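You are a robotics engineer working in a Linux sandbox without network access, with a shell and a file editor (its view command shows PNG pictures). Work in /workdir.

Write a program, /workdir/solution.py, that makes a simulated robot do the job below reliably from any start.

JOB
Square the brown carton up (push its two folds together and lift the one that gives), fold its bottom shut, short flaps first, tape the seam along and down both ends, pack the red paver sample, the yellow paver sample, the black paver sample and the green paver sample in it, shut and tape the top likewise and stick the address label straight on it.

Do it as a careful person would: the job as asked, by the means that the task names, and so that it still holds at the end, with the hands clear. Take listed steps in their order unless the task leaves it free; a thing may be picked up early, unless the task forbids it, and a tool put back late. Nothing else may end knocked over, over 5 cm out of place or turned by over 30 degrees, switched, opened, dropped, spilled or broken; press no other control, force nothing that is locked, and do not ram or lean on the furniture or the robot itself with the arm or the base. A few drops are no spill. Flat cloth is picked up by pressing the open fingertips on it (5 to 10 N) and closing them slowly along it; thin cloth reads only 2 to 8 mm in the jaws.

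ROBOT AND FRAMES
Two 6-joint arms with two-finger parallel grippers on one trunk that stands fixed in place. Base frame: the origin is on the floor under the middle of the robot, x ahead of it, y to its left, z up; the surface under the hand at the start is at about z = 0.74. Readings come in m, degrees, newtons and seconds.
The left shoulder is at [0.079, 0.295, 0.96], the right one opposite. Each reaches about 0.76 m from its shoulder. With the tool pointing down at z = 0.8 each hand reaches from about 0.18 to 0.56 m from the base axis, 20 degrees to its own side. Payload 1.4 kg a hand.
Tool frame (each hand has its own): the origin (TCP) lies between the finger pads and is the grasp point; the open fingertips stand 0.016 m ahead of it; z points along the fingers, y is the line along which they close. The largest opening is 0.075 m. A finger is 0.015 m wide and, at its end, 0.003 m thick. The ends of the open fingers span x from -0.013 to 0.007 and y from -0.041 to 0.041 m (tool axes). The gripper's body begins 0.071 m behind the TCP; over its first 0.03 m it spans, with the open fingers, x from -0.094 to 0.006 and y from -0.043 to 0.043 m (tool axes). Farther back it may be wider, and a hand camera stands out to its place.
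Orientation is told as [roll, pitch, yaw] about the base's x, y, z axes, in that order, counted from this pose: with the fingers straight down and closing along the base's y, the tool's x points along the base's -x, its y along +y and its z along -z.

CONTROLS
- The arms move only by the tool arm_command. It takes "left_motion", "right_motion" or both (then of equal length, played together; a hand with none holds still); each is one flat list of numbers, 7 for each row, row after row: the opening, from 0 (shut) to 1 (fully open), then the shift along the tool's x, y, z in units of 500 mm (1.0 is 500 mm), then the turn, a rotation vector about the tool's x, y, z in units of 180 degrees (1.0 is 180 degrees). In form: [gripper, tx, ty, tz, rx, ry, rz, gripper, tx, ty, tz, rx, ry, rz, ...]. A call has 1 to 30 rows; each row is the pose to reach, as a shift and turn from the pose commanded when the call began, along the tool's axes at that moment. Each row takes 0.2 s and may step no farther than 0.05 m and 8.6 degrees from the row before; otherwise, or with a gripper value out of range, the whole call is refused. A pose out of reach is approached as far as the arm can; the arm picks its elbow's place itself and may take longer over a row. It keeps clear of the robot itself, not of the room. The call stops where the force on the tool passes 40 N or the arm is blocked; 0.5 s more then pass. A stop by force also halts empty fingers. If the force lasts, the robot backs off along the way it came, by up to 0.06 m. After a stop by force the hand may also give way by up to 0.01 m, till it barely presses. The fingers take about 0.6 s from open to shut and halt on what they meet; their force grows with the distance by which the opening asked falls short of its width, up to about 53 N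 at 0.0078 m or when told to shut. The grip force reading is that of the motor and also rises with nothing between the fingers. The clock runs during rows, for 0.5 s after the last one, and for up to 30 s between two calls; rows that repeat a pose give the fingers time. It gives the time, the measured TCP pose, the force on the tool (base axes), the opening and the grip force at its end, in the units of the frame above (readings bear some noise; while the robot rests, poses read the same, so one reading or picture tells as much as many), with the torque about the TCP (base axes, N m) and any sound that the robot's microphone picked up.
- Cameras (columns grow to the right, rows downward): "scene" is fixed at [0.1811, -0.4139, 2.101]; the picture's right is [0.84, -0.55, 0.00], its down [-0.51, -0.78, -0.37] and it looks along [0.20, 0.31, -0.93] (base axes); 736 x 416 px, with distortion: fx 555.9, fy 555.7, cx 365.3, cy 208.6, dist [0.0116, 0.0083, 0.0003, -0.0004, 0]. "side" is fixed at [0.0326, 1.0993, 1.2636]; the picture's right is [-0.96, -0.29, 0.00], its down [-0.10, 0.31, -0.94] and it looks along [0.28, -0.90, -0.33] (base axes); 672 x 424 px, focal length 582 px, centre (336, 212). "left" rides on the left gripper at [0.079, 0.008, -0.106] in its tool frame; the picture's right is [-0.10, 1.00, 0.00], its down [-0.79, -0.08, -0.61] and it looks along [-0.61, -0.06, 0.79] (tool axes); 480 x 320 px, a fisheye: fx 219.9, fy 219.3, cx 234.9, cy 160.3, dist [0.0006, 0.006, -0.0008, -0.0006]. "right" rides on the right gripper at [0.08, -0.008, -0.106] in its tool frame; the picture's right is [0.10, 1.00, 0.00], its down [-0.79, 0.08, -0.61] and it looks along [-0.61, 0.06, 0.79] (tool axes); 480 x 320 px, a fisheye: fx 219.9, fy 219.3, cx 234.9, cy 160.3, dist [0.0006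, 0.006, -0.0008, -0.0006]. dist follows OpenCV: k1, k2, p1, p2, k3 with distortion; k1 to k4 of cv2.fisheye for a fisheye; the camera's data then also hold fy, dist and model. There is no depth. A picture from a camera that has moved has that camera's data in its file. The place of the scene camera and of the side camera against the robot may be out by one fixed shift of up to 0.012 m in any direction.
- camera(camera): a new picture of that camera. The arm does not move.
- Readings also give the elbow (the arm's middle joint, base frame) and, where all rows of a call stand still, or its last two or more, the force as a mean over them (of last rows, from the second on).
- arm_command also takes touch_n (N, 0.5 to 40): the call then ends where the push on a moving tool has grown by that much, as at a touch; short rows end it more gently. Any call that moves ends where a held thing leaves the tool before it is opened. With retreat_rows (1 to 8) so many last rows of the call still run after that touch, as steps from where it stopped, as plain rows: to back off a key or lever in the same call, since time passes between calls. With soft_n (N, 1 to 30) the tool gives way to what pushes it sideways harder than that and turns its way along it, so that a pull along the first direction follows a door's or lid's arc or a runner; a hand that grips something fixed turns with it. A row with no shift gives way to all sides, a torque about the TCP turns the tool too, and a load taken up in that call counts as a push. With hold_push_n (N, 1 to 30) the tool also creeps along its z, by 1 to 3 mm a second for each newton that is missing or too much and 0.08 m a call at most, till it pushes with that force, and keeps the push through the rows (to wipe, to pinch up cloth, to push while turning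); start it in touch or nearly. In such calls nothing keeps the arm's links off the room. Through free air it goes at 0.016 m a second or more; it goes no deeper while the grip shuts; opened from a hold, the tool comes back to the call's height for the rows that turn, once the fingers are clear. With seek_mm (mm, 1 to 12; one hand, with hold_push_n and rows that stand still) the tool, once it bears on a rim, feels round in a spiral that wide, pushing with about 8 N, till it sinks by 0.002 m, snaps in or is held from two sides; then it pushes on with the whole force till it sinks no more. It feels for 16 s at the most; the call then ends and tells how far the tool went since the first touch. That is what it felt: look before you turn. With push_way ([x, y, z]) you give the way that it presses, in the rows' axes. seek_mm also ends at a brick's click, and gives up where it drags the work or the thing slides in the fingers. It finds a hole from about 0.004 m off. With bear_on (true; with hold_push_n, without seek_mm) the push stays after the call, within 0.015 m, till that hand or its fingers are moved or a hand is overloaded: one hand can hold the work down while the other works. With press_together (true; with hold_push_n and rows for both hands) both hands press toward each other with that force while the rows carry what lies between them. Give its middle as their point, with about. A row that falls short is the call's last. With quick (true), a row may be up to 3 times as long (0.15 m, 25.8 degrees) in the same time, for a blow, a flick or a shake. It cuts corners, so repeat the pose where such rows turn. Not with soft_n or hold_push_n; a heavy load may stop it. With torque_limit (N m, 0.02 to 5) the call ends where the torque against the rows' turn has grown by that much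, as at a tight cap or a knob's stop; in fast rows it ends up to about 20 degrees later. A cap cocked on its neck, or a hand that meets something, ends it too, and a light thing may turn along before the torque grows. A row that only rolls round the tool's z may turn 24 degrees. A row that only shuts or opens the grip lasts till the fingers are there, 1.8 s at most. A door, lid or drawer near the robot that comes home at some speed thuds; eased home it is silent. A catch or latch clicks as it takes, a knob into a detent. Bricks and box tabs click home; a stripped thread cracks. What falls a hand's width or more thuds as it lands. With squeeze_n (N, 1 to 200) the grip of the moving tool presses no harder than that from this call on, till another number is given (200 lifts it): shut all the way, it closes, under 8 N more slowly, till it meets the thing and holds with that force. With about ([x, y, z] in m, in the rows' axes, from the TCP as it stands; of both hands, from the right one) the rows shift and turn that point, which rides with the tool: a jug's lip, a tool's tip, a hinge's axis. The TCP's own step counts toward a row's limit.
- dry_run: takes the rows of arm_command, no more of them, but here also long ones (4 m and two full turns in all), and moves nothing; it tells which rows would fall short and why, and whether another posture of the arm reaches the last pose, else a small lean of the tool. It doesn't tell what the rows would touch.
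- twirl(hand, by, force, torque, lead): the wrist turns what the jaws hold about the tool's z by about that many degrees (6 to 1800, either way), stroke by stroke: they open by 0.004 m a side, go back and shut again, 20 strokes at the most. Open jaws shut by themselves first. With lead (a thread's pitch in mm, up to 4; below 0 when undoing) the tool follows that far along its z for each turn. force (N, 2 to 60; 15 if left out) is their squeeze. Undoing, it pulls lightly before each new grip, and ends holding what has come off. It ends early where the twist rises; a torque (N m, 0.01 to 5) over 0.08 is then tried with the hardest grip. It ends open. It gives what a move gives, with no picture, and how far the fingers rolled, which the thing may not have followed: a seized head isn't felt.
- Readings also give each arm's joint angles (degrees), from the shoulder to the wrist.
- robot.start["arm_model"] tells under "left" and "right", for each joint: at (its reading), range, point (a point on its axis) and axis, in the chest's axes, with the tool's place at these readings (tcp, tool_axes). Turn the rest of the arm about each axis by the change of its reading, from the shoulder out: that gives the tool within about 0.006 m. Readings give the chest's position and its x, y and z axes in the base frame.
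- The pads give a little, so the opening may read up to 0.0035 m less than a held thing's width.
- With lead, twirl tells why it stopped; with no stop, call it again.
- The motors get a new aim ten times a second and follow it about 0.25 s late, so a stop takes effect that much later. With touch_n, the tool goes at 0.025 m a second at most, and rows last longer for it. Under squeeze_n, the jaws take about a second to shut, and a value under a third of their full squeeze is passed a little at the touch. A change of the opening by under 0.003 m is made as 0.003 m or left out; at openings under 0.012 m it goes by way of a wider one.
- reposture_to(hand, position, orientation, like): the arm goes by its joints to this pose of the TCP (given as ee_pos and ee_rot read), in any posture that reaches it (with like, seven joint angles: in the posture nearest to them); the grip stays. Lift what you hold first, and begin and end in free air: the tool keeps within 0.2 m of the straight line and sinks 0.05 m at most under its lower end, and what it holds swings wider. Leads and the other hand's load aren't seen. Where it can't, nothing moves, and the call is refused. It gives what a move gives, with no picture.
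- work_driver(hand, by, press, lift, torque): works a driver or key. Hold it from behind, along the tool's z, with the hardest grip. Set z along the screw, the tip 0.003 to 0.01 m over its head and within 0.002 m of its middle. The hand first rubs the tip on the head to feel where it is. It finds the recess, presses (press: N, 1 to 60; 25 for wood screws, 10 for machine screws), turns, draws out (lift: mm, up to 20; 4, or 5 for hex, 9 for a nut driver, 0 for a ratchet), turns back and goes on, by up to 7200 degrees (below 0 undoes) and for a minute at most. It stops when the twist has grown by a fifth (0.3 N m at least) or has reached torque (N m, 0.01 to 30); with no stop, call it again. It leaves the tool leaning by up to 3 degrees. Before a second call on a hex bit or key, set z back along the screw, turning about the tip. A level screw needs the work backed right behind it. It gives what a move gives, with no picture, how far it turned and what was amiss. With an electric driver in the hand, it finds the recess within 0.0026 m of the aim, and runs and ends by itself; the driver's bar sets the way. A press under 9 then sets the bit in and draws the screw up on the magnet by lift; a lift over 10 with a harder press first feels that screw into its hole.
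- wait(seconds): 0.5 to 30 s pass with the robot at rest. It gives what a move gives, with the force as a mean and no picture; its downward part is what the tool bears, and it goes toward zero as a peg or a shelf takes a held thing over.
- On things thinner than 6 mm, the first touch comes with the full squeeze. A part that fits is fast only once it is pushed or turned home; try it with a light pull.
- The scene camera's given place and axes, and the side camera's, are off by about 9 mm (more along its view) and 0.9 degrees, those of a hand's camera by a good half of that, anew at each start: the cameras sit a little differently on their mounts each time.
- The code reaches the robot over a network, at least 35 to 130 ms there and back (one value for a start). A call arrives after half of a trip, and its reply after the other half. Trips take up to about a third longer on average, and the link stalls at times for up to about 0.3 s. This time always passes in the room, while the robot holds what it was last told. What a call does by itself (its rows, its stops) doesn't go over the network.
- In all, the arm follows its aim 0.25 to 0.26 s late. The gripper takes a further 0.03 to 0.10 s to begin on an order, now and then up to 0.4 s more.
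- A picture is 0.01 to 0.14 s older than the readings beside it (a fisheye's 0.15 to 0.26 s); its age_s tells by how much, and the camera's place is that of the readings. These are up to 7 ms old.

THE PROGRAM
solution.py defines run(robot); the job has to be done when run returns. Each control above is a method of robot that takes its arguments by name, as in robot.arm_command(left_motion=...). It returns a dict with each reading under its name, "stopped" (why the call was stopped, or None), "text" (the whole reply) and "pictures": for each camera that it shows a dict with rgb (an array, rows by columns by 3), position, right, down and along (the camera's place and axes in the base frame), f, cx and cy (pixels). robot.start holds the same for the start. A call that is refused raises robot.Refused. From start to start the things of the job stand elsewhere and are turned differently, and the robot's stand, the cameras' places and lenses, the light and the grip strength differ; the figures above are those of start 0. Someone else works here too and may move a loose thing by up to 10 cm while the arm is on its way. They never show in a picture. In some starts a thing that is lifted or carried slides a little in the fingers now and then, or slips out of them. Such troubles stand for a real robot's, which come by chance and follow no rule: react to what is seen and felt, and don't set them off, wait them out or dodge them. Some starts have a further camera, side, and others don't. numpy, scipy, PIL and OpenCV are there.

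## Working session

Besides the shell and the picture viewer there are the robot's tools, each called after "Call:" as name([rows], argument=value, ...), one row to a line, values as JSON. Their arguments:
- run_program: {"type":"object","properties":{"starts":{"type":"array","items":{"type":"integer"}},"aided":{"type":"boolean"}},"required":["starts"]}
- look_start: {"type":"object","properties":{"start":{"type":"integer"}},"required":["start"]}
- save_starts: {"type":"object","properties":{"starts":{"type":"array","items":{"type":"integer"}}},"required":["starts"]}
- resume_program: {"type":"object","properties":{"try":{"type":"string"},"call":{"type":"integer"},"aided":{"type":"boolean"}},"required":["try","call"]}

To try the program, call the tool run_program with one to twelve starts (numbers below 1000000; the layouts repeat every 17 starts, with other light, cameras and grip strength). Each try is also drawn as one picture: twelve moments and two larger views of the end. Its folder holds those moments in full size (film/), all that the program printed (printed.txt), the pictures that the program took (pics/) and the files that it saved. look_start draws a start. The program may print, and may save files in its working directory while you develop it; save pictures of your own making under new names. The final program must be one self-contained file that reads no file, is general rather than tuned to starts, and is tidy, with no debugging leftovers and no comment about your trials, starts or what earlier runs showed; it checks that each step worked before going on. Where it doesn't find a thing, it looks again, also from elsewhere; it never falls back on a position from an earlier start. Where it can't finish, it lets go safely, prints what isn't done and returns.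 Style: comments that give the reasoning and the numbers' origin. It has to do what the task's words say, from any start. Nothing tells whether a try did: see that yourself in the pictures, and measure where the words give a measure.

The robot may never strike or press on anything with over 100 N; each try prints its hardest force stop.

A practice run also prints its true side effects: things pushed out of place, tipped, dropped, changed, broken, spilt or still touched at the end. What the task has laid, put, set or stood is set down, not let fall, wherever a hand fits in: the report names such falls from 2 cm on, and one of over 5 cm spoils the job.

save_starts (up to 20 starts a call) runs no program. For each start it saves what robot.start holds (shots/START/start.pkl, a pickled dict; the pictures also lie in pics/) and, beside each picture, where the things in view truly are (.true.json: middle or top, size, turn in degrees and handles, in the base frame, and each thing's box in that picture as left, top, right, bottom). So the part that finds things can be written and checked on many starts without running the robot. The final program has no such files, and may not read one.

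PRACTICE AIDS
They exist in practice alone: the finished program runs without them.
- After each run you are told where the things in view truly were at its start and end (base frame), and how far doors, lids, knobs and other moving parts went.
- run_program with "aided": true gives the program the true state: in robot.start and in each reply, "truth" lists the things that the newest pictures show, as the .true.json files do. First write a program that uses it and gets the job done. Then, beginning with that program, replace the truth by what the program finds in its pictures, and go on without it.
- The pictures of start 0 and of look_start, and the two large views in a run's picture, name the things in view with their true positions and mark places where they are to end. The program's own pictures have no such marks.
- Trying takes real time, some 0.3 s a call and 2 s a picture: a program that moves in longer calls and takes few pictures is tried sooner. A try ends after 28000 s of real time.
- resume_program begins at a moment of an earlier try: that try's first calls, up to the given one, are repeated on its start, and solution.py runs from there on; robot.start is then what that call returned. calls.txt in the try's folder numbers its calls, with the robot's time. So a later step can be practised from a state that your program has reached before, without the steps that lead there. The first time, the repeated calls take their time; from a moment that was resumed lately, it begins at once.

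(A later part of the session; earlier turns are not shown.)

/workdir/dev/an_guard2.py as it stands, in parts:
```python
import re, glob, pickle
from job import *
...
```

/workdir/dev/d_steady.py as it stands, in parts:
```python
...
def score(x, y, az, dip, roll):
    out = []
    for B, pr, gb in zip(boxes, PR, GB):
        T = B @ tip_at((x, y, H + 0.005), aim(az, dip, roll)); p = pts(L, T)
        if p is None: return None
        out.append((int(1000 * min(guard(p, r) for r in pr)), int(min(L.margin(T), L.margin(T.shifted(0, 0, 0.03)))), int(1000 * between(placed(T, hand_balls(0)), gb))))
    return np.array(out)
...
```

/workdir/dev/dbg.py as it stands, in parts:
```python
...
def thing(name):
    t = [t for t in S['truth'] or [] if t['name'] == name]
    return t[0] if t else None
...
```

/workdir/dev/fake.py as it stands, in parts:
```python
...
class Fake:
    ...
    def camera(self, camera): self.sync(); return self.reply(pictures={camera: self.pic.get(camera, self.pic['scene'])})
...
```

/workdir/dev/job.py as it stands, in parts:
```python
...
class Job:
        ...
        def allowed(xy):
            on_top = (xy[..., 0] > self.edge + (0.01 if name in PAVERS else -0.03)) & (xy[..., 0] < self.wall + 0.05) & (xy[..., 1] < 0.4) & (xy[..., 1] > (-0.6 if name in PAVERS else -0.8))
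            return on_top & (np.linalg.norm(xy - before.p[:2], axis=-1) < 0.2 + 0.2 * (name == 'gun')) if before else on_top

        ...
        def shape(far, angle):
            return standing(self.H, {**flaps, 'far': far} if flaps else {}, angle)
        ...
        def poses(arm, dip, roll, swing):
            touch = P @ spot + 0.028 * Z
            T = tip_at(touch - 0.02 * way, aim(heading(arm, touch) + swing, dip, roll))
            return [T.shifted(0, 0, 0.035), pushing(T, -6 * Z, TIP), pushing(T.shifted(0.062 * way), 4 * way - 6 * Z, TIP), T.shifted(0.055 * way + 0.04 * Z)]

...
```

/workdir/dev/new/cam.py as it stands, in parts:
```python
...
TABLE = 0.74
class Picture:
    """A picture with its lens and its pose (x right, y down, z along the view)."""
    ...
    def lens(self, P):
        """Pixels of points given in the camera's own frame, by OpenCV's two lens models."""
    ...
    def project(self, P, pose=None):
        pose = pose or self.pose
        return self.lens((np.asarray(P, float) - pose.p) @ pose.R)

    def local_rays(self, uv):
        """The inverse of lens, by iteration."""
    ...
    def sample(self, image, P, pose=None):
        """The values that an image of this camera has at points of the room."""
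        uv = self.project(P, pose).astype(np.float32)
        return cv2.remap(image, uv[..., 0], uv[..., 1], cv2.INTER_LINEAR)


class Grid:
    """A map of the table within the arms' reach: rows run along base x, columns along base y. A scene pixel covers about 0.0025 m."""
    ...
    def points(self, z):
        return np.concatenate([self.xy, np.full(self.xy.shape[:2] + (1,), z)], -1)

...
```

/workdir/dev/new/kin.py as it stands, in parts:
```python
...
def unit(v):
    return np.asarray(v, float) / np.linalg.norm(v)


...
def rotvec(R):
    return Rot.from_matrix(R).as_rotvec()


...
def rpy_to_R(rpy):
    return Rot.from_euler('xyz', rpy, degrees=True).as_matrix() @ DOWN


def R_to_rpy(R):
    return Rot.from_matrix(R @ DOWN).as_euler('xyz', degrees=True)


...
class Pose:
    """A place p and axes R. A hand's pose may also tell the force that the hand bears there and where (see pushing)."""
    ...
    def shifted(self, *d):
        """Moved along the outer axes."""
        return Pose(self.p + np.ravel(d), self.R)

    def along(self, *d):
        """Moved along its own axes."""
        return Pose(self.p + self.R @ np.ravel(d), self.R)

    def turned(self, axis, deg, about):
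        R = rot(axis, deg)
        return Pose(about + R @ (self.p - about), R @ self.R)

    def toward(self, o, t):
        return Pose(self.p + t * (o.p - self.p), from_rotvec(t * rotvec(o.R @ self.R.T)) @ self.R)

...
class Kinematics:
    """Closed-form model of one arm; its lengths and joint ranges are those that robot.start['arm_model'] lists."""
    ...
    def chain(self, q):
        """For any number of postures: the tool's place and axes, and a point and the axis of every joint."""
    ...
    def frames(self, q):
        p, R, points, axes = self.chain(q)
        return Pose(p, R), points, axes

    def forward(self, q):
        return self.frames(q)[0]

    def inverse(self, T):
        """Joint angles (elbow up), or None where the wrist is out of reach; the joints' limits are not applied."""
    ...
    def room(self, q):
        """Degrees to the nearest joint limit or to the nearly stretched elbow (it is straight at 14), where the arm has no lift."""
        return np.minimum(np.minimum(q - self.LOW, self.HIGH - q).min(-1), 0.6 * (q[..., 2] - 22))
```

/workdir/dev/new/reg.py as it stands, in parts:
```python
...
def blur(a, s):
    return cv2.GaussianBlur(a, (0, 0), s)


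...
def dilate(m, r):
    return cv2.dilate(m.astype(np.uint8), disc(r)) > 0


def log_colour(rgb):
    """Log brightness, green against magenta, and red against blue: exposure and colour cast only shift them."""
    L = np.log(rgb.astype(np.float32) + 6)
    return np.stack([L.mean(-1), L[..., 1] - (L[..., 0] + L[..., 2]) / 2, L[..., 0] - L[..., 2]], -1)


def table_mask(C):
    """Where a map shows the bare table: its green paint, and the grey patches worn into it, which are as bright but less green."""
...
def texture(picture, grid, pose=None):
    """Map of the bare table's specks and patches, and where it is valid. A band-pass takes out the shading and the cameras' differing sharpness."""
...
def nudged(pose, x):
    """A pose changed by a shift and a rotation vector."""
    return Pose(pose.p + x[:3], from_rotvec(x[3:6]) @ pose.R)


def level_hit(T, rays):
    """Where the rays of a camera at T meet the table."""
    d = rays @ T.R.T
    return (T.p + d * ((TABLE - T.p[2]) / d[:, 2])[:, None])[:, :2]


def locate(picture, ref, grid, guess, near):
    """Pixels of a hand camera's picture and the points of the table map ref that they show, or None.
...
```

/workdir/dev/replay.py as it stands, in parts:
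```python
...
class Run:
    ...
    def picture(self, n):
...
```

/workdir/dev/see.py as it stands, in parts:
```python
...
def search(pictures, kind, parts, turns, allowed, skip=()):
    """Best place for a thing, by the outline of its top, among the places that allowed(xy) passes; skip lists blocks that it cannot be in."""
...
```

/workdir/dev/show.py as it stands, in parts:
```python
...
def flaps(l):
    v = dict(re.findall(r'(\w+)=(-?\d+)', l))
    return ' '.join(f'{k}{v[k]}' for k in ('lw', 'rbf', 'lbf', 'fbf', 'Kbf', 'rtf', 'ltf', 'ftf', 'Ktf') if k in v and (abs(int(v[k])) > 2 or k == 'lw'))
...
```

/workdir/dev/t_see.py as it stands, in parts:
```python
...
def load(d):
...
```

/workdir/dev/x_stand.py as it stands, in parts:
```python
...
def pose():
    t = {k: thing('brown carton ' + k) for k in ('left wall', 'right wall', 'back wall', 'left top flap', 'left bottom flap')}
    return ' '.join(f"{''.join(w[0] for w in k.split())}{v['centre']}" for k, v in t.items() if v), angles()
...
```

```bash
cd /workdir/dev/new; cat > core.py <<'EOF'
import re
from reg import *

# ======== The soft arms ========

# Joint angles with the hand turned out to its own side, clear of the work and of the scene camera's view of it.
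PARK = vec(-75, 5, 90, 70, 90, 0)
# Postures in which each hand's camera sees the table from 0.2 m or more; they spread every joint widely, so that each zero shows.
SURVEY = {'left': [(-45, 12, 124, 49, 53, 52), (1, 39, 83, 58, 50, 63), (9, -11, 144, 18, 77, 111),
                   (38, 5, 118, 35, 115, 50), (27, 22, 91, 52, 109, 26), (19, 42, 51, 81, 119, 41),
                   (26, 12, 130, -9, 110, -83), (13, 34, 70, 73, 65, -105), (4, 44, 67, 78, 55, -88)],
          'right': [(-47, 17, 116, 41, 49, 42), (0, 7, 128, 36, 51, 86), (36, 19, 78, 82, 117, 49),
                    (24, 25, 73, 62, 104, 33), (12, 33, 63, 71, 59, -37), (41, 0, 136, 21, 124, -109),
                    (20, 0, 141, -2, 95, -107), (0, 35, 70, 71, 60, -112), (-20, 34, 81, 80, 75, -102)]}
# Measured properties of this make of arm, joint by joint from the shoulder.
STIFF = vec(80, 80, 80, 10, 10, 10)                 # the motors' stiffness, N m / rad; at the fingertip 0.1 to 0.2 N / mm across the fingers, 1 along them
DRAG = vec(0.35, 0.7, 0.8, 1.4, 1.2, 1.3)           # degrees by which friction holds a joint behind its command
FLEX = vec(0, 0.05, 0.05, 0.27, 0.1, 0.1)           # degrees per N m by which a link yields unseen by its motor
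PLAY = vec(0.16, 0.07, 0.07, 0.07, 0.07, 0.07)      # degrees of backlash
# The middle of the shut fingers' end, in the tool's frame.
TIP = vec(-0.003, 0, 0.014)
# The open right hand's two fingertips and its fingers' two outer corners, in the tool's frame.
MARKS = np.array([(3.5, -40.1, 15.1), (3.5, 40.1, 15.1), (3.3, -62.3, -70.8), (4.0, 63.4, -63.2)]) / 1000


class Failed(Exception):
    """A step cannot be done."""


class Upset(Failed):
    """A thing has slipped out of the fingers, or lies where they cannot take it."""


def weight_torque(kin, q):
    """The joints' torques from the links' own weight (estimated, in kg)."""
    T, P, A = kin.frames(q)
    tau = np.zeros(6)
    for j, mass, centre in ((1, 1.2, (P[1] + P[2]) / 2), (2, 0.9, (P[2] + P[3]) / 2), (3, 0.45, (P[3] + P[4]) / 2),
                            (4, 0.4, P[4]), (5, 0.7, T @ vec(-0.044, 0, -0.09))):
        d = centre - P[:j + 1]
        tau[:j + 1] += 9.81 * mass * (A[:j + 1, 1] * d[:, 0] - A[:j + 1, 0] * d[:, 1])
    return tau


def pushing(T, force, point):
    """The pose T, at which the hand is to push with that force (base axes) at that point (tool frame).
    There is no force sensor, but the joints are springs: a push is commanded as the deflection that it causes."""
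    T = Pose(T.p, T.R)
    T.bears = (-np.asarray(force, float), point)
    return T


def steps(a, b, v, w, least=1):
    """Rows of 0.2 s from a to b, at up to v m/s, w degrees/s and 3 N of change in the push."""
    d, angle = a.gap(b)
    fa, fb = getattr(a, 'bears', None), getattr(b, 'bears', None)
    point = (fb or fa or (0, 0 * Z))[1]
    fa, fb = (f[0] if f else 0 * Z for f in (fa, fb))
    n = max(int(max(d / (v * 0.2), angle / (w * 0.2), np.linalg.norm(fb - fa) / 3)) + 1, least)
    return [pushing(a.toward(b, t), -fa - t * (fb - fa), point) for t in np.arange(1, n + 1) / n]


def through(start, poses, v=0.2, w=35):
    out = []
    for T in poses:
        out += steps(out[-1] if out else start, T, v, w)
    return out


class Arm:
    """One arm. goal and at are true poses (wanted, and reached); cmd and motor are poses as the motors know them (commanded, and read)."""

    def __init__(self, side, reading):
        self.side, self.kin = side, Kinematics(side)
        self.offset, self.base, self.mount = np.zeros(6), Pose(), None      # joint zeros, base and camera mount: see calibrate
        self.opening = 1.0
        self.load, self.carried = (0.0, 0 * Z), np.zeros((0, 4))            # the held thing's mass and centre, and its shape as balls
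        self.bias, self.lead = np.zeros(6), np.zeros(6)                     # added to the joints' commands: see Rig.trim and motor_rows
        self.read(reading)
        self.cmd, self.first, self.unsure = self.motor, self.q, True
        self.goal = self.at

    def read(self, r):
        s = self.side
        if s + '_ee_pos' in r:
            self.motor, self.width = Pose(r[s + '_ee_pos'], rpy_to_R(r[s + '_ee_rot'])), r[s + '_grip_width']
            # The angles come rounded to 0.1 degrees, and so does the pose: their mean is the finer. The third reading belongs to no joint.
            q, rough = self.kin.inverse(self.motor), np.delete(r[s + '_joint angles'], 2)
            self.q = rough if q is None or np.abs(q - rough).max() > 0.3 else (q + rough) / 2

    def load_torque(self, q, push=None):
        T, P, A = self.kin.frames(q)
        tau = np.zeros(6)
        for force, point in ((-9.81 * self.load[0] * Z, self.load[1]), push or (0 * Z, 0 * Z)):
            tau += (np.cross(T @ point - P, force) * A).sum(1)
        return tau

    def bend(self, q):
        """True joint angles less the read ones."""
        return self.offset + FLEX * (weight_torque(self.kin, q) + self.load_torque(q))

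    def pose_of(self, q):
        return self.base @ self.kin.forward(q + self.bend(q))

    @property
    def at(self):
        return self.pose_of(self.q)

    @property
    def miss(self):
        return self.at.gap(self.goal)[0]

    def joints_for(self, T):
        q = self.kin.inverse(self.base.inv() @ T)
        return None if q is None else q - self.bend(q)

    def reach(self, T):
        q = self.joints_for(T)
        if q is None:
            raise Failed('the %s hand cannot reach its place' % self.side)
        return q

    def give(self, T):
        """Compliance matrix (m / N) of the soft joints at the fingertip."""
        tool, P, A = self.kin.frames(self.kin.inverse(self.base.inv() @ T))
        J = np.cross(A, tool @ TIP - P)
        return J.T / STIFF @ J

    def swing(self, T, start=None):
        """Rows to T that are straight in the joints' angles, at up to 0.04 m and 7 degrees each."""
        q0, q1 = self.reach(start or self.goal), self.reach(T)
        P = [self.pose_of(q) for q in np.linspace(q0, q1, 9)]
        d, angle = np.max([a.gap(b) for a, b in zip(P, P[1:])], 0) * 8
        return [self.pose_of(q) for q in np.linspace(q0, q1, int(max(d / 0.04, angle / 7)) + 2)[1:]]

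    def motor_rows(self, path, rest):
        """Poses to command so that the hand truly follows the path: each joint leads by its friction and by what load and push deflect it."""
        last = self.joints_for(self.goal)
        rows = []
        for T in path + [path[-1]] * rest:
            q = self.reach(T)
            if last is not None:
                self.lead = np.clip(self.lead + 3 * (q - last), -DRAG, DRAG)
            if rest and len(rows) == len(path) + rest - 1:
                self.lead = np.zeros(6)
            last = q
            q = q + self.lead + self.bias - np.degrees(self.load_torque(q, getattr(T, 'bears', None)) / STIFF)
            low = np.maximum(self.kin.LOW + 0.3, (-999, -999, 17, -999, -999, -999))      # the elbow must not go over its dead point
            rows.append(self.kin.forward(np.clip(q, low, self.kin.HIGH - 0.3)))
        return rows


class Rig:
    """Both arms and the cameras. The robot takes moves relative to its last command, so that command is kept track of here."""

    def __init__(self, robot):
        self.robot = robot
        self.left, self.right = Arm('left', robot.start), Arm('right', robot.start)
        self.arms = (self.left, self.right)
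        self.scene_pose = None
        self.heard = ''

    def other(self, arm):
        return self.left if arm is self.right else self.right

    def call(self, name, **arguments):
        reply = getattr(self.robot, name)(**arguments)
        self.heard += str(reply.get('heard') or '')
        for a in self.arms:
            a.read(reply)
        return reply

    def send(self, rows):
        """Play motor poses within arm_command's limits (30 rows a call, 0.05 m and 8.6 degrees a row); returns the reason of a stop."""
        while True:
            fine = {a: [a.cmd] for a in rows}
            for row in zip(*rows.values()):
                d, angle = np.max([p[-1].gap(T) for p, T in zip(fine.values(), row)], 0)
                k = int(max(d / 0.048, angle / 8.3)) + 1
                for p, T in zip(fine.values(), row):
                    p += [p[-1].toward(T, j / k) for j in range(1, k + 1)]
            total = len(p) - 1
            size = ceil(total / ceil(total / 30))
            motion = {}
            for a, p in fine.items():
                D = [a.cmd.inv() @ T for T in p[1:size + 1]]
                motion[a.side + '_motion'] = [float(x) for T in D for x in (a.opening, *(T.p / 0.5), *(rotvec(T.R) / np.pi))]
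            reply = self.call('arm_command', **motion)
            stop, short = reply['stopped'], re.search(r'(left|right) hand out of reach.*?row (\d+).*?short by ([\d.]+) m', reply['text'])
            if short and not stop:      # such a row is the call's last, and its command ends somewhere on its way
                row = int(short.group(2))
                for a, p in fine.items():
                    left_over = float(short.group(3)) / (p[row].gap(p[row - 1])[0] + 1e-6) * (a.side == short.group(1))
                    a.cmd, a.goal, a.lead, a.unsure = p[row].toward(p[row - 1], min(left_over, 1)), a.at, np.zeros(6), True
                return short.group(0)
            if not stop:
                for a, p in fine.items():
                    a.cmd = p[size]
                if size == total:
                    return None
                rows = {a: p[size + 1:] for a, p in fine.items()}
                continue
            # Any stop sets the commands of both hands to where the hands are, so an idle hand's push has to be given anew.
            row = re.search(r'row (\d+)', stop)
            row = min(int(row.group(1)), size) if row else size
            idle = {a: a.cmd for a in self.arms if a not in rows}
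            for a in self.arms:
                a.cmd, a.unsure = a.motor, True
            if 'left the tool' in stop and not any(a.load[0] for a in rows):     # a flap is meant to leave the fingers
                rows = {a: p[row:] for a, p in fine.items()}
                rows.update({a: [T] * (total + 1 - row) for a, T in idle.items()})
                continue
            for a, p in fine.items():
                if "row's line" in stop:        # the robot has backed off along the rows
                    line = [S.toward(T, t) for S, T in zip(p, p[1:row + 1]) for t in np.linspace(0, 1, 11)]
                    a.cmd = min(line, key=lambda T: np.linalg.norm(T.p - a.motor.p))
                a.goal, a.lead = a.at, np.zeros(6)
            for a, T in idle.items():
                if T.gap(a.cmd)[0] > 0.008:
                    self.send({a: [T] * 2})
                else:
                    a.goal = a.at
            return stop

    def move(self, paths, rest=2):
        """Follow true poses, one a row, and stand for rest rows at the end; returns the reason of a stop."""
        n = max(len(p) for p in paths.values())
        stop = self.send({a: a.motor_rows(list(p) + [p[-1]] * (n - len(p)), rest) for a, p in paths.items()})
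        if not stop:
            for a, p in paths.items():
                a.goal = p[-1]
        for a in paths:
            if a.load[0] and (a.width < 0.012 or 'left the tool' in (stop or '')):      # the thinnest load, the gun's handle, is 0.022 m thick
                raise Upset('the %s hand lost its load' % a.side)
        # A hard push leaves the hand so far behind its command that the robot may call it blocked and let go: press again, a little less.
        ends = {a: (p[-1], *getattr(p[-1], 'bears', (0 * Z, TIP))) for a, p in paths.items()}
        if 'blocked' in (stop or '') and any(np.linalg.norm(force) > 9 for _, force, _ in ends.values()):
            return self.move({a: through(a.goal, [pushing(T, -0.85 * force, point)]) for a, (T, force, point) in ends.items()})
        return stop

    def go(self, arm, *poses, v=0.2, w=35, rest=2):
        """Straight lines through the poses."""
        return self.move({arm: through(arm.goal, poses, v, w)}, rest)

    def both(self, *pairs, v=0.2, w=35, rest=2):
        """Both hands pass their poses, given as (left, right), at the same moments."""
        paths = {a: [a.goal] for a in self.arms}
        for pair in pairs:
            n = max(len(steps(p[-1], T, v, w)) for p, T in zip(paths.values(), pair))
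            for p, T in zip(paths.values(), pair):
                p += steps(p[-1], T, v, w, n)
        return self.move({a: p[1:] for a, p in paths.items()}, rest)

    def grip(self, arm, opening, rows=3):
        arm.opening = opening
        return self.move({arm: [arm.goal] * rows}, rest=0)

    def trim(self, *arms, tol=0.0015):
        """Take out what friction and load have left between the goal and the hand (in free air only)."""
        for _ in range(2):
            off = [a for a in arms if a.miss > tol or a.at.gap(a.goal)[1] > 1.0]
            if not off:
                return
            for a in off:
                e = a.reach(a.goal) - a.q
                a.lead = np.clip(4 * e, -DRAG, DRAG)
                a.bias += e - np.clip(e, -DRAG, DRAG)       # only what friction cannot explain is a lasting error
            self.move({a: [a.goal] * 2 for a in off})

    def resync(self, arm):
        """Where the last command is not known exactly, an absolute one (in free air) makes it known."""
        if not arm.unsure:
            return
        q = arm.reach(arm.goal) - np.degrees(arm.load_torque(arm.q) / STIFF)
        T = arm.kin.forward(q)
        with suppress(self.robot.Refused):
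            self.call('reposture_to', hand=arm.side, position=T.p.tolist(), orientation=R_to_rpy(T.R).tolist(), like=np.insert(q, 2, 0).tolist())
            arm.cmd, arm.bias, arm.lead, arm.unsure = T, np.zeros(6), np.zeros(6), False

    def look(self, camera):
        """A new picture, with its camera's calibrated pose."""
        p = Picture(self.call('camera', camera=camera)['pictures'][camera])
        for a in self.arms:
            if a.side == camera:
                p.q = a.q + PLAY * np.tanh((a.q - a.kin.inverse(a.cmd)) / 0.3)      # a joint rests at that end of its play which friction holds it to
                a.mount = a.mount or a.motor.inv() @ p.pose
                p.pose = a.pose_of(p.q) @ a.mount
        if camera == 'scene' and self.scene_pose:
            p.pose = self.scene_pose
        return p

    def park(self):
        self.move({a: a.swing(a.pose_of(PARK)) for a in self.arms})


def finger_marks(pictures):
    """Pixels of the four MARKS. The dark hand stays put in its own pictures, so it is what stays dark in nearly all of them."""
    g = np.percentile(np.array([p.rgb.max(-1) for p in pictures], np.float32), 85, axis=0)
    g = cv2.resize(g.astype(np.float32), None, fx=4, fy=4, interpolation=cv2.INTER_CUBIC)
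    body, table = np.s_[1080:1200, 760:1160], np.s_[200:400, 500:1400]      # the lower middle and the top of the enlarged picture
    n, parts = cv2.connectedComponents((g < 0.55 * np.median(g[body]) + 0.45 * np.median(g[table])).astype(np.uint8))
    hand = parts == np.bincount(parts[body].ravel(), minlength=n)[1:].argmax() + 1
    v, u = np.nonzero(hand[:1100])
    marks = []
    for side, dv, du in ((-1, 1, 0), (1, 1, 0), (-1, 0, 1), (1, 0, 1)):     # each half's topmost and outermost pixels
        half = (u - 940) * side > 0
        s = (-dv * v + du * side * u)[half]
        top = s > s.max() - 4
        marks.append((u[half][top].mean(), v[half][top].mean()))
    return (np.array(marks) + 0.5) / 4 - 0.5


def calibrate(rig, scene, shots):
    """The hands lie degrees and millimetres from where they are read, and the cameras too. So the scene camera's pose and each arm's
    joint zeros, base and camera mount are fitted such that all pictures agree on the table's specks, and each hand's camera sees its
    fingers where they are. Returns the least number of pictures that have served for an arm."""
    grid, given = Grid(), scene.pose
    mounts = {a: a.mount for a in rig.arms}
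    marks = {a: shots[a][0].local_rays(finger_marks(shots[a])) for a in rig.arms}
    # How far each unknown may be off (m, rad), after the robot's data: the scene camera; then for each arm its joints, mount and base.
    spread = np.r_[[0.009] * 3, [0.012] * 3,
                   np.tile(np.r_[0.008, 0.015, 0.015, [0.04] * 3, [0.006] * 3, [0.008] * 3, 0.012, 0.012, 0.006, 0.004, 0.006], 2)]

    def apply(z):
        x = z * spread
        for a, y in zip(rig.arms, (x[6:23], x[23:])):
            a.offset, a.mount = np.degrees(y[:6]), nudged(mounts[a], y[6:12])
            a.base = Pose().turned(X, np.degrees(y[15]), a.kin.base).turned(Y, np.degrees(y[16]) - 0.5, a.kin.base).shifted(y[12:15])
            # The hand's axes are read degrees off, its place only millimetres: so the likeliest base undoes the joints' shift.
            a.base = a.base.shifted(a.kin.forward(a.first).p - a.kin.forward(a.first + a.offset).p)
        return nudged(given, x[:6])

    def misses(z):
        S = apply(z)
        return [level_hit(a.pose_of(p.q) @ a.mount, rays) - level_hit(S, seen) for a, p, rays, seen in pairs]

    def residual(z):
        out = [m.ravel() / 0.006 for m in misses(z)]
        for a in rig.arms:
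            d = a.mount.inv() @ (MARKS if a is rig.right else MARKS[[1, 0, 3, 2]] * (1, -1, 1))
            out.append((d / np.linalg.norm(d, axis=1)[:, None] - marks[a]).ravel() / 0.002)
        return np.concatenate(out + [z])

    z = np.zeros(len(spread))
    for near in (False, True):
        scene.pose = apply(z)
        ref = texture(scene, grid)[0]
        pairs = []
        for a in rig.arms:
            for p in shots[a]:
                found = locate(p, ref, grid, a.pose_of(p.q) @ a.mount, near)
                if found and len(found[0]) >= 20:
                    pick = np.random.default_rng(0).permutation(len(found[0]))[:60]
                    pairs.append((a, p, p.local_rays(found[0][pick]), scene.local_rays(scene.project(found[1][pick]))))
        if not pairs:
            return 0
        for _ in range(3):
            z = least_squares(residual, z, max_nfev=4, loss='soft_l1', f_scale=2.0).x
            rms = np.array([np.sqrt((m ** 2).mean()) for m in misses(z)])
            if rms.max() < 0.003 or len(pairs) < 2:     # a true match agrees to about 0.001 m
                break
            pairs.pop(rms.argmax())
    rig.scene_pose = scene.pose = apply(z)
    for a in rig.arms:
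        a.goal = a.pose_of(a.kin.inverse(a.cmd))
        for p in shots[a]:
            p.pose = a.pose_of(p.q) @ a.mount
    return min(sum(p[0] is a for p in pairs) for a in rig.arms)
EOF
sed -i 's/^import re$/import re\nfrom contextlib import suppress\nfrom math import ceil/' core.py
cat > shape.py <<'EOF'
from core import *

# ======== Keeping clear: bodies are balls (x, y, z, radius), obstacles are blocks (pose, half sizes) ========


def hand_balls(width):
    """The hand in its tool frame: two fingers, the gripper's body, the wrist and the camera."""
    finger = [(-0.003, 0.002, 0.012, 0.004), (-0.004, 0.003, -0.005, 0.006), (-0.002, 0.007, -0.03, 0.007), (-0.025, 0.007, -0.03, 0.007),
              (-0.004, 0.013, -0.06, 0.011), (-0.04, 0.012, -0.055, 0.011), (-0.08, 0.013, -0.07, 0.011)]
    balls = [(x, s * (width / 2 + y), z, r) for x, y, z, r in finger for s in (-1, 1)]
    balls += [(x, y, -0.086, 0.015) for x in (-0.009, -0.044, -0.079) for y in (-0.03, 0, 0.03)]
    balls += [(-0.044, 0, -0.125, 0.033), (-0.044, 0, -0.166, 0.042), (0.083, 0, -0.112, 0.02), (0.05, 0, -0.115, 0.01), (0.02, 0, -0.115, 0.012)]
    return np.array(balls)


def placed(T, balls):
    return np.c_[T @ balls[:, :3], balls[:, 3]]


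def outline(x, y):
    """A rectangle on the table, as points."""
    return np.array([(a, b, 0.004, 0.0) for a in np.linspace(*x, 13) for b in np.linspace(*y, 9)])


def block(T, x, y, z):
    """The block that spans these ranges in the frame T."""
    low, high = np.transpose([x, y, z])
    return T @ Pose((low + high) / 2), (high - low) / 2


def between(a, b):
    """The gap between two sets of balls."""
    return (np.linalg.norm(a[:, None, :3] - b[:, :3], axis=-1) - a[:, None, 3] - b[:, 3]).min()


def from_block(points, T, half):
    d = np.abs((points - T.p) @ T.R) - half
    return np.linalg.norm(np.maximum(d, 0), axis=-1) + np.minimum(d.max(-1), 0)


def gap_to(balls, blocks):
    return min((from_block(balls[:, :3], T, half) - balls[:, 3]).min() for T, half in blocks)


def aim(azimuth, dip, roll=0.0):
    """Tool axes with the fingers pointing toward azimuth, dip degrees below the level; at roll 0 they close level and the camera is below."""
    return rot(Z, azimuth) @ rot(Y, dip - 90) @ DOWN @ rot(Z, roll)


def tip_at(p, R):
    return Pose(np.asarray(p) - R @ TIP, R)


def best(options, score):
    scores = [score(o) for o in options]
    return options[int(np.argmax(scores))], max(scores)
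EOF
cat > plan.py <<'EOF'
from shape import *

PLATFORM = (Pose((0.02, 0, 0.70)), vec(0.15, 0.6, 0.20))        # the stand that carries the arms


def body_balls(arm, Q):
    """Centres (postures x balls x 3) and radii of the hand, its load and the two long links."""
    p, R, P, _ = arm.kin.chain(np.atleast_2d(Q) + arm.offset)
    hand = np.r_[hand_balls(arm.opening * 0.075), arm.carried]
    t = np.linspace(0.15, 1, 6)[:, None]
    links = [P[:, [i]] + t * (P[:, [i + 1]] - P[:, [i]]) for i in (1, 2)]
    centres = np.concatenate([p[:, None] + hand[:, :3] @ R.transpose(0, 2, 1), *links], 1)
    return arm.base @ centres, np.r_[hand[:, 3], [0.042] * 12]


def apart(arm, Q, other, P):
    """Room between the arms in postures Q and P (one, or as many), beyond the 0.144 m between links that the robot's own guard insists on."""
    (C, r), (D, s) = body_balls(arm, Q), body_balls(other, P)
    r, s = (np.r_[x[:-12] + 0.01, [0.072] * 12] for x in (r, s))
    d2 = (C * C).sum(-1)[..., None] + (D * D).sum(-1)[:, None] - 2 * C @ D.transpose(0, 2, 1)
    return (np.sqrt(np.maximum(d2, 0)) - s - r[:, None]).min((1, 2))


def clearance(arm, Q, blocks, other=None, floor=True):
    """For each posture, the gap to the table, the blocks and the other arm. Without floor, the fingers may touch the table."""
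    C, r = body_balls(arm, Q)
    gap = C[..., 2] - TABLE + (0 if floor else 0.05 * (r < 0.01) + 0.01)
    for T, half in blocks + [PLATFORM]:
        gap = np.minimum(gap, from_block(C, T, half))
    gap = (gap - r).min(-1)
    return np.minimum(gap, apart(arm, Q, other, other.q)) if other else gap


def ease(arm, poses, blocks, margin=20.0, room=0.025):
    """1 where the arm has its margin to the joint limits and room to the blocks at all poses; below 0 where it cannot be there."""
    Q = [arm.kin.inverse(arm.base.inv() @ T) for T in poses]
    if any(q is None for q in Q):
        return -9.0
    Q = np.array(Q) - arm.offset
    joints = arm.kin.room(Q).min() / margin
    return min(joints, 1.0, clearance(arm, Q, blocks, floor=False).min() / room) if joints > 0 else joints


def route(arm, T, blocks, other, room=0.028):
    """Joint-space corners of a way to T that keeps room from everything, less only near its two ends. A fast hand trails by up to 0.02 m."""
    q0, q1 = arm.reach(arm.goal), arm.reach(T)
    ends = clearance(arm, [q0, q1], blocks, other)
    ends = np.minimum(0.7 * ends, ends) - 0.002
    levers = np.radians(vec(0.4, 0.45, 0.35, 0.25, 0.2, 0.1))       # metres that a degree of each joint moves the hand

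    def far(a, b):
        return np.linalg.norm((a - b) * levers, axis=-1)

    def free(a, b):
        Q = np.linspace(a, b, int(far(a, b) / 0.012) + 2)
        need = np.minimum(room, np.minimum(ends[0] + 0.15 * far(Q, q0), ends[1] + 0.15 * far(Q, q1)))
        return (clearance(arm, Q, blocks, other) >= need).all()

    if free(q0, q1):
        return [q1]
    # Corners to try: the two ends lifted or drawn back, the straight way with the shoulder raised, and random postures round it.
    backed = [arm.joints_for(E.along(0, 0, -back).shifted(0, 0, up)) for E in (arm.goal, T) for back in (0, 0.06) for up in (0.06, 0.12, 0.2)]
    backed = [q for q in backed if q is not None] + [q - lift * np.eye(6)[1] for q in np.linspace(q0, q1, 7) for lift in (10, 20, 32)]
    rng, n = np.random.default_rng(0), 900
    V = q0 + np.clip(rng.uniform(-0.3, 1.3, (n, 1)), 0, 1) * (q1 - q0) + rng.normal(0, 1, (n, 6)) * rng.choice([6, 12, 25], (n, 1))
    V = np.concatenate([np.reshape(backed, (-1, 6)), V])
    keep = (arm.kin.room(V) > 4) & (clearance(arm, V, blocks, other) > room)
    rank = (far(V, q0) + far(V, q1)) * (np.arange(len(V)) >= len(backed))
    V = V[keep][np.argsort(rank[keep])][:150]
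    outs, ins = [v for v in V if free(q0, v)], [v for v in V if free(v, q1)]
    pairs = sorted(((a, b) for a in outs for b in ins), key=lambda p: far(q0, p[0]) + far(*p) + far(p[1], q1))
    for a, b in pairs[:150] + pairs[150::9]:
        if free(a, b):
            return [a, b, q1] if far(a, b) else [a, q1]
    if room > 0.012:
        return route(arm, T, blocks, other, room / 2)
    raise Failed('the %s hand finds no free way' % arm.side)


def free_path(arm, T, blocks, other):
    path = []
    for q in route(arm, T, blocks, other):
        path += arm.swing(arm.pose_of(q), path[-1] if path else None)
    return path[:-1] + [T]
EOF
cat /tmp/dry1.txt | cut -c1-300
```

```text
(no output)
```

```bash
cd /workdir/dev/new; cat > flaps.py <<'EOF'
from plan import *

# ======== The things, measured ========
#
# The box's frame: on the table under its middle, x along the seam toward the right end, y toward the far wall, z up.
# The flat carton's frame: under the middle of its lower left wall, x from the left fold to the right one, the bottom flaps at -y.
# The gun's frame: on the table under its roller, x from the handle toward the roller; it lies on its side.
# The label's frame: under its middle, x into the feeder.

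LONG, WIDE, FLAP = 0.112, 0.0766, 0.075     # half length and half width to the walls' middles; a flap's depth
TOP, BOTTOM = 0.098, 0.171                  # height of the upper hinges: upright, and bottom up, standing on the open top flaps
SIDES = {'right': 0, 'far': 90, 'left': 180, 'near': -90}
ALL_UP = dict.fromkeys(SIDES, 0)            # a flap's angle is 0 where it stands and 90 where it is shut
PAVERS = ('red', 'yellow', 'black', 'green')


def brick(x, y, z):
    return np.array([(a, b, c) for a in x for b in y for c in z])


def drum(x, y, r, z):
    return np.array([(x + r * np.cos(a), y + r * np.sin(a), z) for a in np.arange(16) * np.pi / 8])


# What is to be seen of each thing, as convex parts.
PAVER = [brick((-0.0375, 0.0375), (-0.0225, 0.0225), (0, 0.035))]
LABEL = [brick((-0.057, 0.057), (-0.038, 0.038), (0.075,))]                                     # on top of its feeder
GUN = [drum(-0.105, 0.06, 0.037, 0.055), brick((-0.295, -0.164), (0.022, 0.044), (0.013, 0.045))]      # its red hub and handle
FLAT = [brick((-0.11, 0.26), (-0.124, 0.124), (0, 0.007))]

PAVER_FOOT = outline((-0.0375, 0.0375), (-0.0225, 0.0225))
SHEET = outline((-0.11, 0.26), (-0.124, 0.124))
BOX_FOOT = outline((-LONG, LONG), (-WIDE, WIDE))
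ROLLER = Pose((0, 0, 0.029))
GUN_MIDDLE = vec(-0.12, 0.045, 0.029)       # its centre of mass
GUN_BALLS = placed(ROLLER, np.array([(0, 0, z, 0.013) for z in (-0.014, 0.014)]                 # roller, tape roll, handle and head
                                    + [(-0.105 + 0.03 * np.cos(a), 0.06 + 0.03 * np.sin(a), 0, 0.03) for a in np.arange(8) * np.pi / 4]
                                    + [(x, 0.033, 0, 0.018) for x in np.linspace(-0.28, -0.17, 5)]
                                    + [(-0.04, 0.018, z, 0.018) for z in (-0.012, 0.012)]))


def on_table(x, y, yaw):
    return Pose((x, y, TABLE), rot(Z, yaw))


def yaw_of(T):
    return np.degrees(np.arctan2(T.R[1, 0], T.R[0, 0]))


def hinge(side, angle, H):
    """Frame on a flap's hinge at the height H, z up the flap; at angle 0 it has the box's axes."""
    turn = Pose(R=rot(Z, SIDES[side]))
    return turn @ Pose((LONG if side in ('left', 'right') else WIDE, 0, H), rot(Y, -angle)) @ turn.inv()


def lying(corner):
    """The opened carton on its wall, in the flat carton's frame; corner is the angle at its left fold."""
    a = np.radians(np.clip(corner, 2, 110))
    floor = brick((-LONG, LONG), (-0.124, 0.124), (0,))
    return [np.r_[floor, floor + 2 * WIDE * vec(np.cos(a), 0, np.sin(a))]]


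def standing(H, flaps, corner=90):
    """Four walls up to H, and those flaps that stand or lean at a given angle."""
    skew = np.array([[1, 0, 0], [np.cos(np.radians(corner)), np.sin(np.radians(corner)), 0], [0, 0, 1]])
    parts = []
    for side, turn in SIDES.items():
        out, across = (LONG, WIDE) if turn % 180 == 0 else (WIDE, LONG)
        R = rot(Z, turn)
        parts.append(brick((out - 0.0015, out + 0.0015), (-across, across), (0, H)) @ R.T)
        if side in flaps:
            parts.append(hinge(side, flaps[side], H) @ (brick((-0.0015, 0.0015), (0.003 - across, across - 0.003), (0, FLAP)) @ R.T))
    return [p @ skew for p in (parts if flaps else [np.concatenate(parts)])]
EOF
cat > see.py <<'EOF'
from flaps import *
from collections import namedtuple
from scipy.optimize import minimize

# ======== Finding things: a known shape is laid over the pixels of its colour ========

# Lowest and highest log_colour of each kind of surface, lit or shaded. They count from the table's green, which takes out the camera's cast.
COLOURS = {'card': ((-1.6, -0.24, 0.28), (0.5, 0.02, 1.4)), 'red': ((-1.3, -0.9, 0.34), (0.4, -0.24, 1.6)),
           'yellow': ((-0.8, 0.02, 0.5), (0.7, 0.4, 1.6)), 'green': ((-0.9, 0.07, -0.15), (0.4, 0.4, 0.3)),
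           'black': ((-1.7, -0.3, -0.07), (-0.17, -0.09, 0.2)), 'white': ((0.35, -0.3, -0.25), (2, 0, 0.25)),
           'table': ((-0.75, -0.22, -0.13), (0.35, 0.07, 0.25))}
BLEND = vec(0.12, 0.05, 0.1)        # the limits are soft by about the pictures' grain


def likeness(picture, kind):
    low, high = (np.float32(v) for v in COLOURS[kind])
    inside = (np.minimum(picture.colour - low, high - picture.colour) / np.float32(BLEND)).min(-1)
    return np.clip(inside + 0.5, 0, 1)


def evidence(picture, kind):
    """+1 where a pixel speaks for a thing of that kind, -1 where against it, 0 where an arm is in the way.
    Tape, label and pavers may cover the card, so only the table speaks against that."""
    own = likeness(picture, kind)
    against = np.minimum(likeness(picture, 'table'), 1 - own) if kind == 'card' else 1 - own
    return (own - against) * picture.free


def table_green(pictures):
    """The colour of the table's paint as one camera shows it: the greener half of the bare table."""
    grid, found = Grid(0.004), []
    for p in pictures:
        C = blur(log_colour(p.sample(p.rgb, grid.points(TABLE))), 1.0)
        C = C[table_mask(C) & (np.linalg.norm(grid.xy - p.pose.p[:2], axis=-1) < 1.6 * (p.pose.p[2] - TABLE))]
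        found.append(C[C[:, 1] >= np.median(C[:, 1])] if len(C) else C)
    return np.median(np.concatenate(found), 0)


def prepare(picture, green, balls):
    """Give a picture its colours, counted from the table's, and mark the pixels that the arms (balls) leave free."""
    C = log_colour(picture.rgb) - np.float32(green)
    S = blur(C, 2.0)
    table = (np.abs(S[..., 1]) < 0.04) & (np.abs(S[..., 2]) < 0.07)
    if picture.fisheye and table.mean() > 0.03:     # the hand cameras set their exposure anew for each picture
        C[..., 0] -= np.percentile(S[..., 0][table], 55)
    near = np.linalg.norm(balls[:, None, :3] - balls[:, :3], axis=-1) < 0.05
    balls = ((balls[:, None] + balls) / 2)[np.triu(near)]       # a ball between any two neighbours fills the gaps
    local = picture.pose.inv() @ balls[:, :3]
    free = np.ones(C.shape[:2], np.uint8)
    for (u, v), r, d, z in zip(picture.lens(local), balls[:, 3], np.linalg.norm(local, axis=1), local[:, 2]):
        if z > 0.25 * d and d > r + 0.03:
            cv2.circle(free, (int(u), int(v)), int(picture.f[0] * (r + 0.004 + 0.006 * d) / d * 1.1), 0, -1)
    if picture.fisheye:     # the lens darkens toward its rim
        v, u = np.indices(free.shape)
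        free[np.hypot(u - picture.c[0], v - picture.c[1]) > 1.03 * picture.f[0]] = 0
    picture.colour, picture.free = C, free.astype(np.float32)
    return picture


class Window:
    """A picture's evidence as a plain pinhole camera at its place sees it, aimed at a ball of the room; a pixel there is step wide."""

    def __init__(self, picture, kind, centre, radius, step):
        z = centre - picture.pose.p
        d = np.linalg.norm(z)
        x = unit(np.cross(picture.pose.R[:, 1], z))
        self.pose, self.f = Pose(picture.pose.p, np.column_stack([x, np.cross(z / d, x), z / d])), d / step
        self.half = int(self.f * min(radius / np.sqrt(max(d * d - radius * radius, 1e-6)), 1.5))
        v, u = np.indices((2 * self.half + 1,) * 2) - self.half
        self.image = picture.sample(evidence(picture, kind), self.pose @ np.stack([u, v, 0 * u + self.f], -1))

    def cover(self, parts):
        mask = np.zeros(self.image.shape, np.uint8)
        for part in parts:
            P = (part - self.pose.p) @ self.pose.R
            uv = (P[:, :2] / np.maximum(P[:, 2:], 0.01) * self.f + self.half) * 16
            cv2.fillConvexPoly(mask, cv2.convexHull(uv.astype(np.int32)), 1, shift=4)
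        return mask > 0


Fit = namedtuple('Fit', 'pose values share area')


def fit(pictures, kind, shape, guess, extra=()):
    """The pose on the table, within about 0.03 m of the guess, at which shape(*values) best covers the pixels of its kind.
    extra holds the guess and the spread of each value, in degrees. share tells how much of the visible thing has its colour."""
    parts = shape(*(e[0] for e in extra))
    points = np.concatenate(parts)
    centre = (points.min(0) + points.max(0)) / 2
    size = np.linalg.norm(points - centre, axis=1).max()
    step = 0.0005 + size / 200
    windows = [Window(p, kind, guess @ centre, size + 0.03, step) for p in pictures]
    scale = vec(0.01, 0.01, np.degrees(0.01 / size), *(e[1] for e in extra))

    def place(z):
        x = z * scale
        return guess @ Pose().turned(Z, x[2], centre).shifted(x[0], x[1], 0), x[3:] + [e[0] for e in extra]

    def covered(z):
        T, values = place(z)
        there = [T @ p for p in (shape(*values) if extra else parts)]
        return np.concatenate([w.image[w.cover(there)] for w in windows])

    def cost(z):
        """What the pictures leave open stays near the guess: a step of one scale costs as much as a strip 1 mm wide along the thing."""
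        return np.hypot(z, 0.3).sum() * size * 0.001 / step ** 2 - covered(z).sum()
    z = np.zeros(len(scale))
    for wide in (1.5, 0.5):
        z = minimize(cost, z, method='Nelder-Mead', options=dict(initial_simplex=np.r_[[z], z + wide * np.eye(len(z))], xatol=0.03, fatol=1e9)).x
    w = covered(z)
    seen = max(np.abs(w).sum(), 0.2 * len(w) / len(windows), 1)     # a thing of which less than a fifth shows is not seen
    return Fit(*place(z), w[w > 0].sum() / seen, w.sum() * step ** 2)


def search(pictures, kind, parts, turns, allowed, skip=()):
    """The best place for a thing: where the outline of its top has its colour inside and not around it.
    allowed(xy) tells the places to be considered; skip lists blocks that it cannot be in."""
    grid = Grid(0.004, (0.12, 0.85))
    P = grid.points(TABLE + max(p[:, 2].max() for p in parts))
    total, weight = 0, 0.3
    for p in pictures:
        steep = np.float32(np.linalg.norm(P[..., :2] - p.pose.p[:2], axis=-1) < 1.2 * (p.pose.p[2] - P[0, 0, 2]))
        total, weight = total + p.sample(evidence(p, kind), P) * steep, weight + p.sample(p.free, P) * steep
    seen = np.float32(total / weight)
    for T, half in skip:
        seen[(np.abs((P - T.p) @ T.R)[..., :2] < half[:2]).all(-1)] = -0.3
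    n = int(max(np.linalg.norm(p[:, :2], axis=1).max() for p in parts) / grid.step) + 5
    peaks, barred = [], ~allowed(grid.xy)
    for yaw in turns:
        inside = np.zeros((2 * n + 1,) * 2, np.uint8)
        for p in parts:
            cv2.fillConvexPoly(inside, cv2.convexHull(np.int32(np.round((p @ rot(Z, yaw).T)[:, 1::-1] / grid.step)) + n), 1)
        ring = np.float32(dilate(inside, 4) & ~dilate(inside, 1))
        score = cv2.filter2D(seen, -1, inside / np.float32(inside.sum()) - 0.6 * ring / ring.sum(), borderType=cv2.BORDER_CONSTANT) - 9 * barred
        peaks.append((score.max(), *grid.xy[np.unravel_index(score.argmax(), score.shape)], yaw))
    return on_table(*max(peaks)[1:])


def table_limits(scene):
    """x of the table's near edge (the first row of the map that is largely green) and of the white board behind the work."""
    grid = Grid(0.004, (0.12, 0.9), (-0.45, 0.3))
    P, x = grid.points(TABLE), grid.xy[:, 0, 0]
    green = scene.sample(np.float32(blur(scene.colour, 1.0)[..., 1] > -0.08), P).mean(1)
    white = scene.sample(likeness(scene, 'white') * scene.free, P)[:, grid.xy[0, :, 1] < -0.03].mean(1)
    edge = x[np.argmax(green > 0.25)]
    return edge, np.r_[x[(white > 0.15) & (x > edge + 0.35)], edge + 0.5].min()
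EOF
sleep 100; cat /tmp/dry1.txt | cut -c1-300
```

```text
0 (0.41 -0.11 -56) (0.43 -0.19 -92) (0.62 -0.61 25) t 767 cpu 38 puts 6 nudges 0 slides 6 take:373fix=3 roll_left_half:930fix=7 roll_left_half:935fix=6 
1 (0.41 -0.11 -56) (0.43 -0.23 -92) (0.65 -0.61 25) t 725 cpu 31 puts 5 nudges 0 slides 2 take:365fix=6 roll_left_half:930fix=7 roll_left_half:935fix=6 
2 (0.41 -0.11 -56) (0.43 -0.13 -84) (0.65 -0.61 25) t 822 cpu 41 puts 8 nudges 6 slides 4 nudge:463l=9 take:365fix=6 nudge:463fix=-2 roll_left_half:930fix=7 roll_left_half:935fix=6 
3 (0.41 -0.11 -56) (0.43 -0.19 -92) (0.39 -0.57 40) t 784 cpu 46 puts 6 nudges 0 slides 10 slide_carton:575fix=6 roll_left_half:930fix=7 roll_left_half:935fix=6 
4 (0.41 -0.11 -56) (0.43 -0.13 -84) (0.45 -0.52 40) t 744 cpu 38 puts 6 nudges 0 slides 2 roll_left_half:930fix=7 roll_left_half:935fix=6 
5 (0.41 -0.11 -56) (0.45 -0.11 -84) (0.41 -0.68 10) t 793 cpu 50 puts 7 nudges 0 slides 8 put:392fix=8 slide_carton:575fix=5 bend_over:634fix=7 take:365fix=8 take:368fix=8 take:373fix=8 take:358fix=9 roll_left_half:930fix=7 roll_left_half:935fix=6 
6 (0.41 -0.11 -56) (0.47 -0.15 -92) (0.54 -0.57 40) t 692 cpu 27 puts 4 nudges 0 slides 2 roll_left_half:935fix=8 
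7 (0.41 -0.11 -56) (0.43 -0.13 -84) (0.45 -0.52 40) t 756 cpu 41 puts 7 nudges 0 slides 4 take:362fix=7 take:365fix=5 take:368fix=9 take:373fix=7 roll_left_half:930fix=7 roll_left_half:935fix=6 
8 (0.41 -0.11 -56) (0.47 -0.09 -84) (0.54 -0.47 40) t 768 cpu 34 puts 7 nudges 3 slides 2 nudge:463l=8 roll_left_half:930fix=7 roll_left_half:935fix=6 
9 (0.41 -0.11 -56) (0.43 -0.11 -92) (0.48 -0.48 55) t 741 cpu 32 puts 6 nudges 0 slides 2 bend_over:634fix=9 take:365fix=6 roll_left_half:930fix=7 roll_left_half:935fix=6 
10 (0.41 -0.11 -56) (0.41 -0.23 -100) (0.56 -0.63 25) t 752 cpu 36 puts 6 nudges 0 slides 4 take:365fix=6 roll_left_half:928gap=16 roll_left_half:929gap=17 roll_left_half:930fix=7 roll_left_half:935fix=6 
11 (0.41 -0.11 -56) (0.45 -0.13 -84) (0.50 -0.51 25) t 715 cpu 31 puts 4 nudges 0 slides 5 roll_left_half:930fix=7 roll_left_half:935fix=6 
12 (0.42 -0.11 -56) (0.47 -0.09 -84) (0.54 -0.47 40) t 737 cpu 32 puts 6 nudges 0 slides 2 roll_left_half:935fix=8 
13 (0.41 -0.11 -56) (0.43 -0.13 -84) (0.45 -0.52 40) t 774 cpu 45 puts 6 nudges 0 slides 9 roll_left_half:930fix=7 roll_left_half:935fix=6 
14 (0.41 -0.11 -56) (0.43 -0.13 -84) (0.54 -0.54 40) t 763 cpu 35 puts 6 nudges 4 slides 2 roll_left_half:930fix=7 roll_left_half:935fix=6 
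15 (0.41 -0.11 -56) (0.43 -0.25 -84) (0.44 -0.63 25) t 786 cpu 47 puts 7 nudges 0 slides 6 take:365fix=7 roll_left_half:930fix=7 roll_left_half:935fix=6 stick_label:1091l=9 
16 (0.41 -0.11 -56) (0.43 -0.27 -92) (0.44 -0.66 10) t 778 cpu 40 puts 7 nudges 0 slides 5 roll_left_half:930fix=7 roll_left_half:935fix=6 
```

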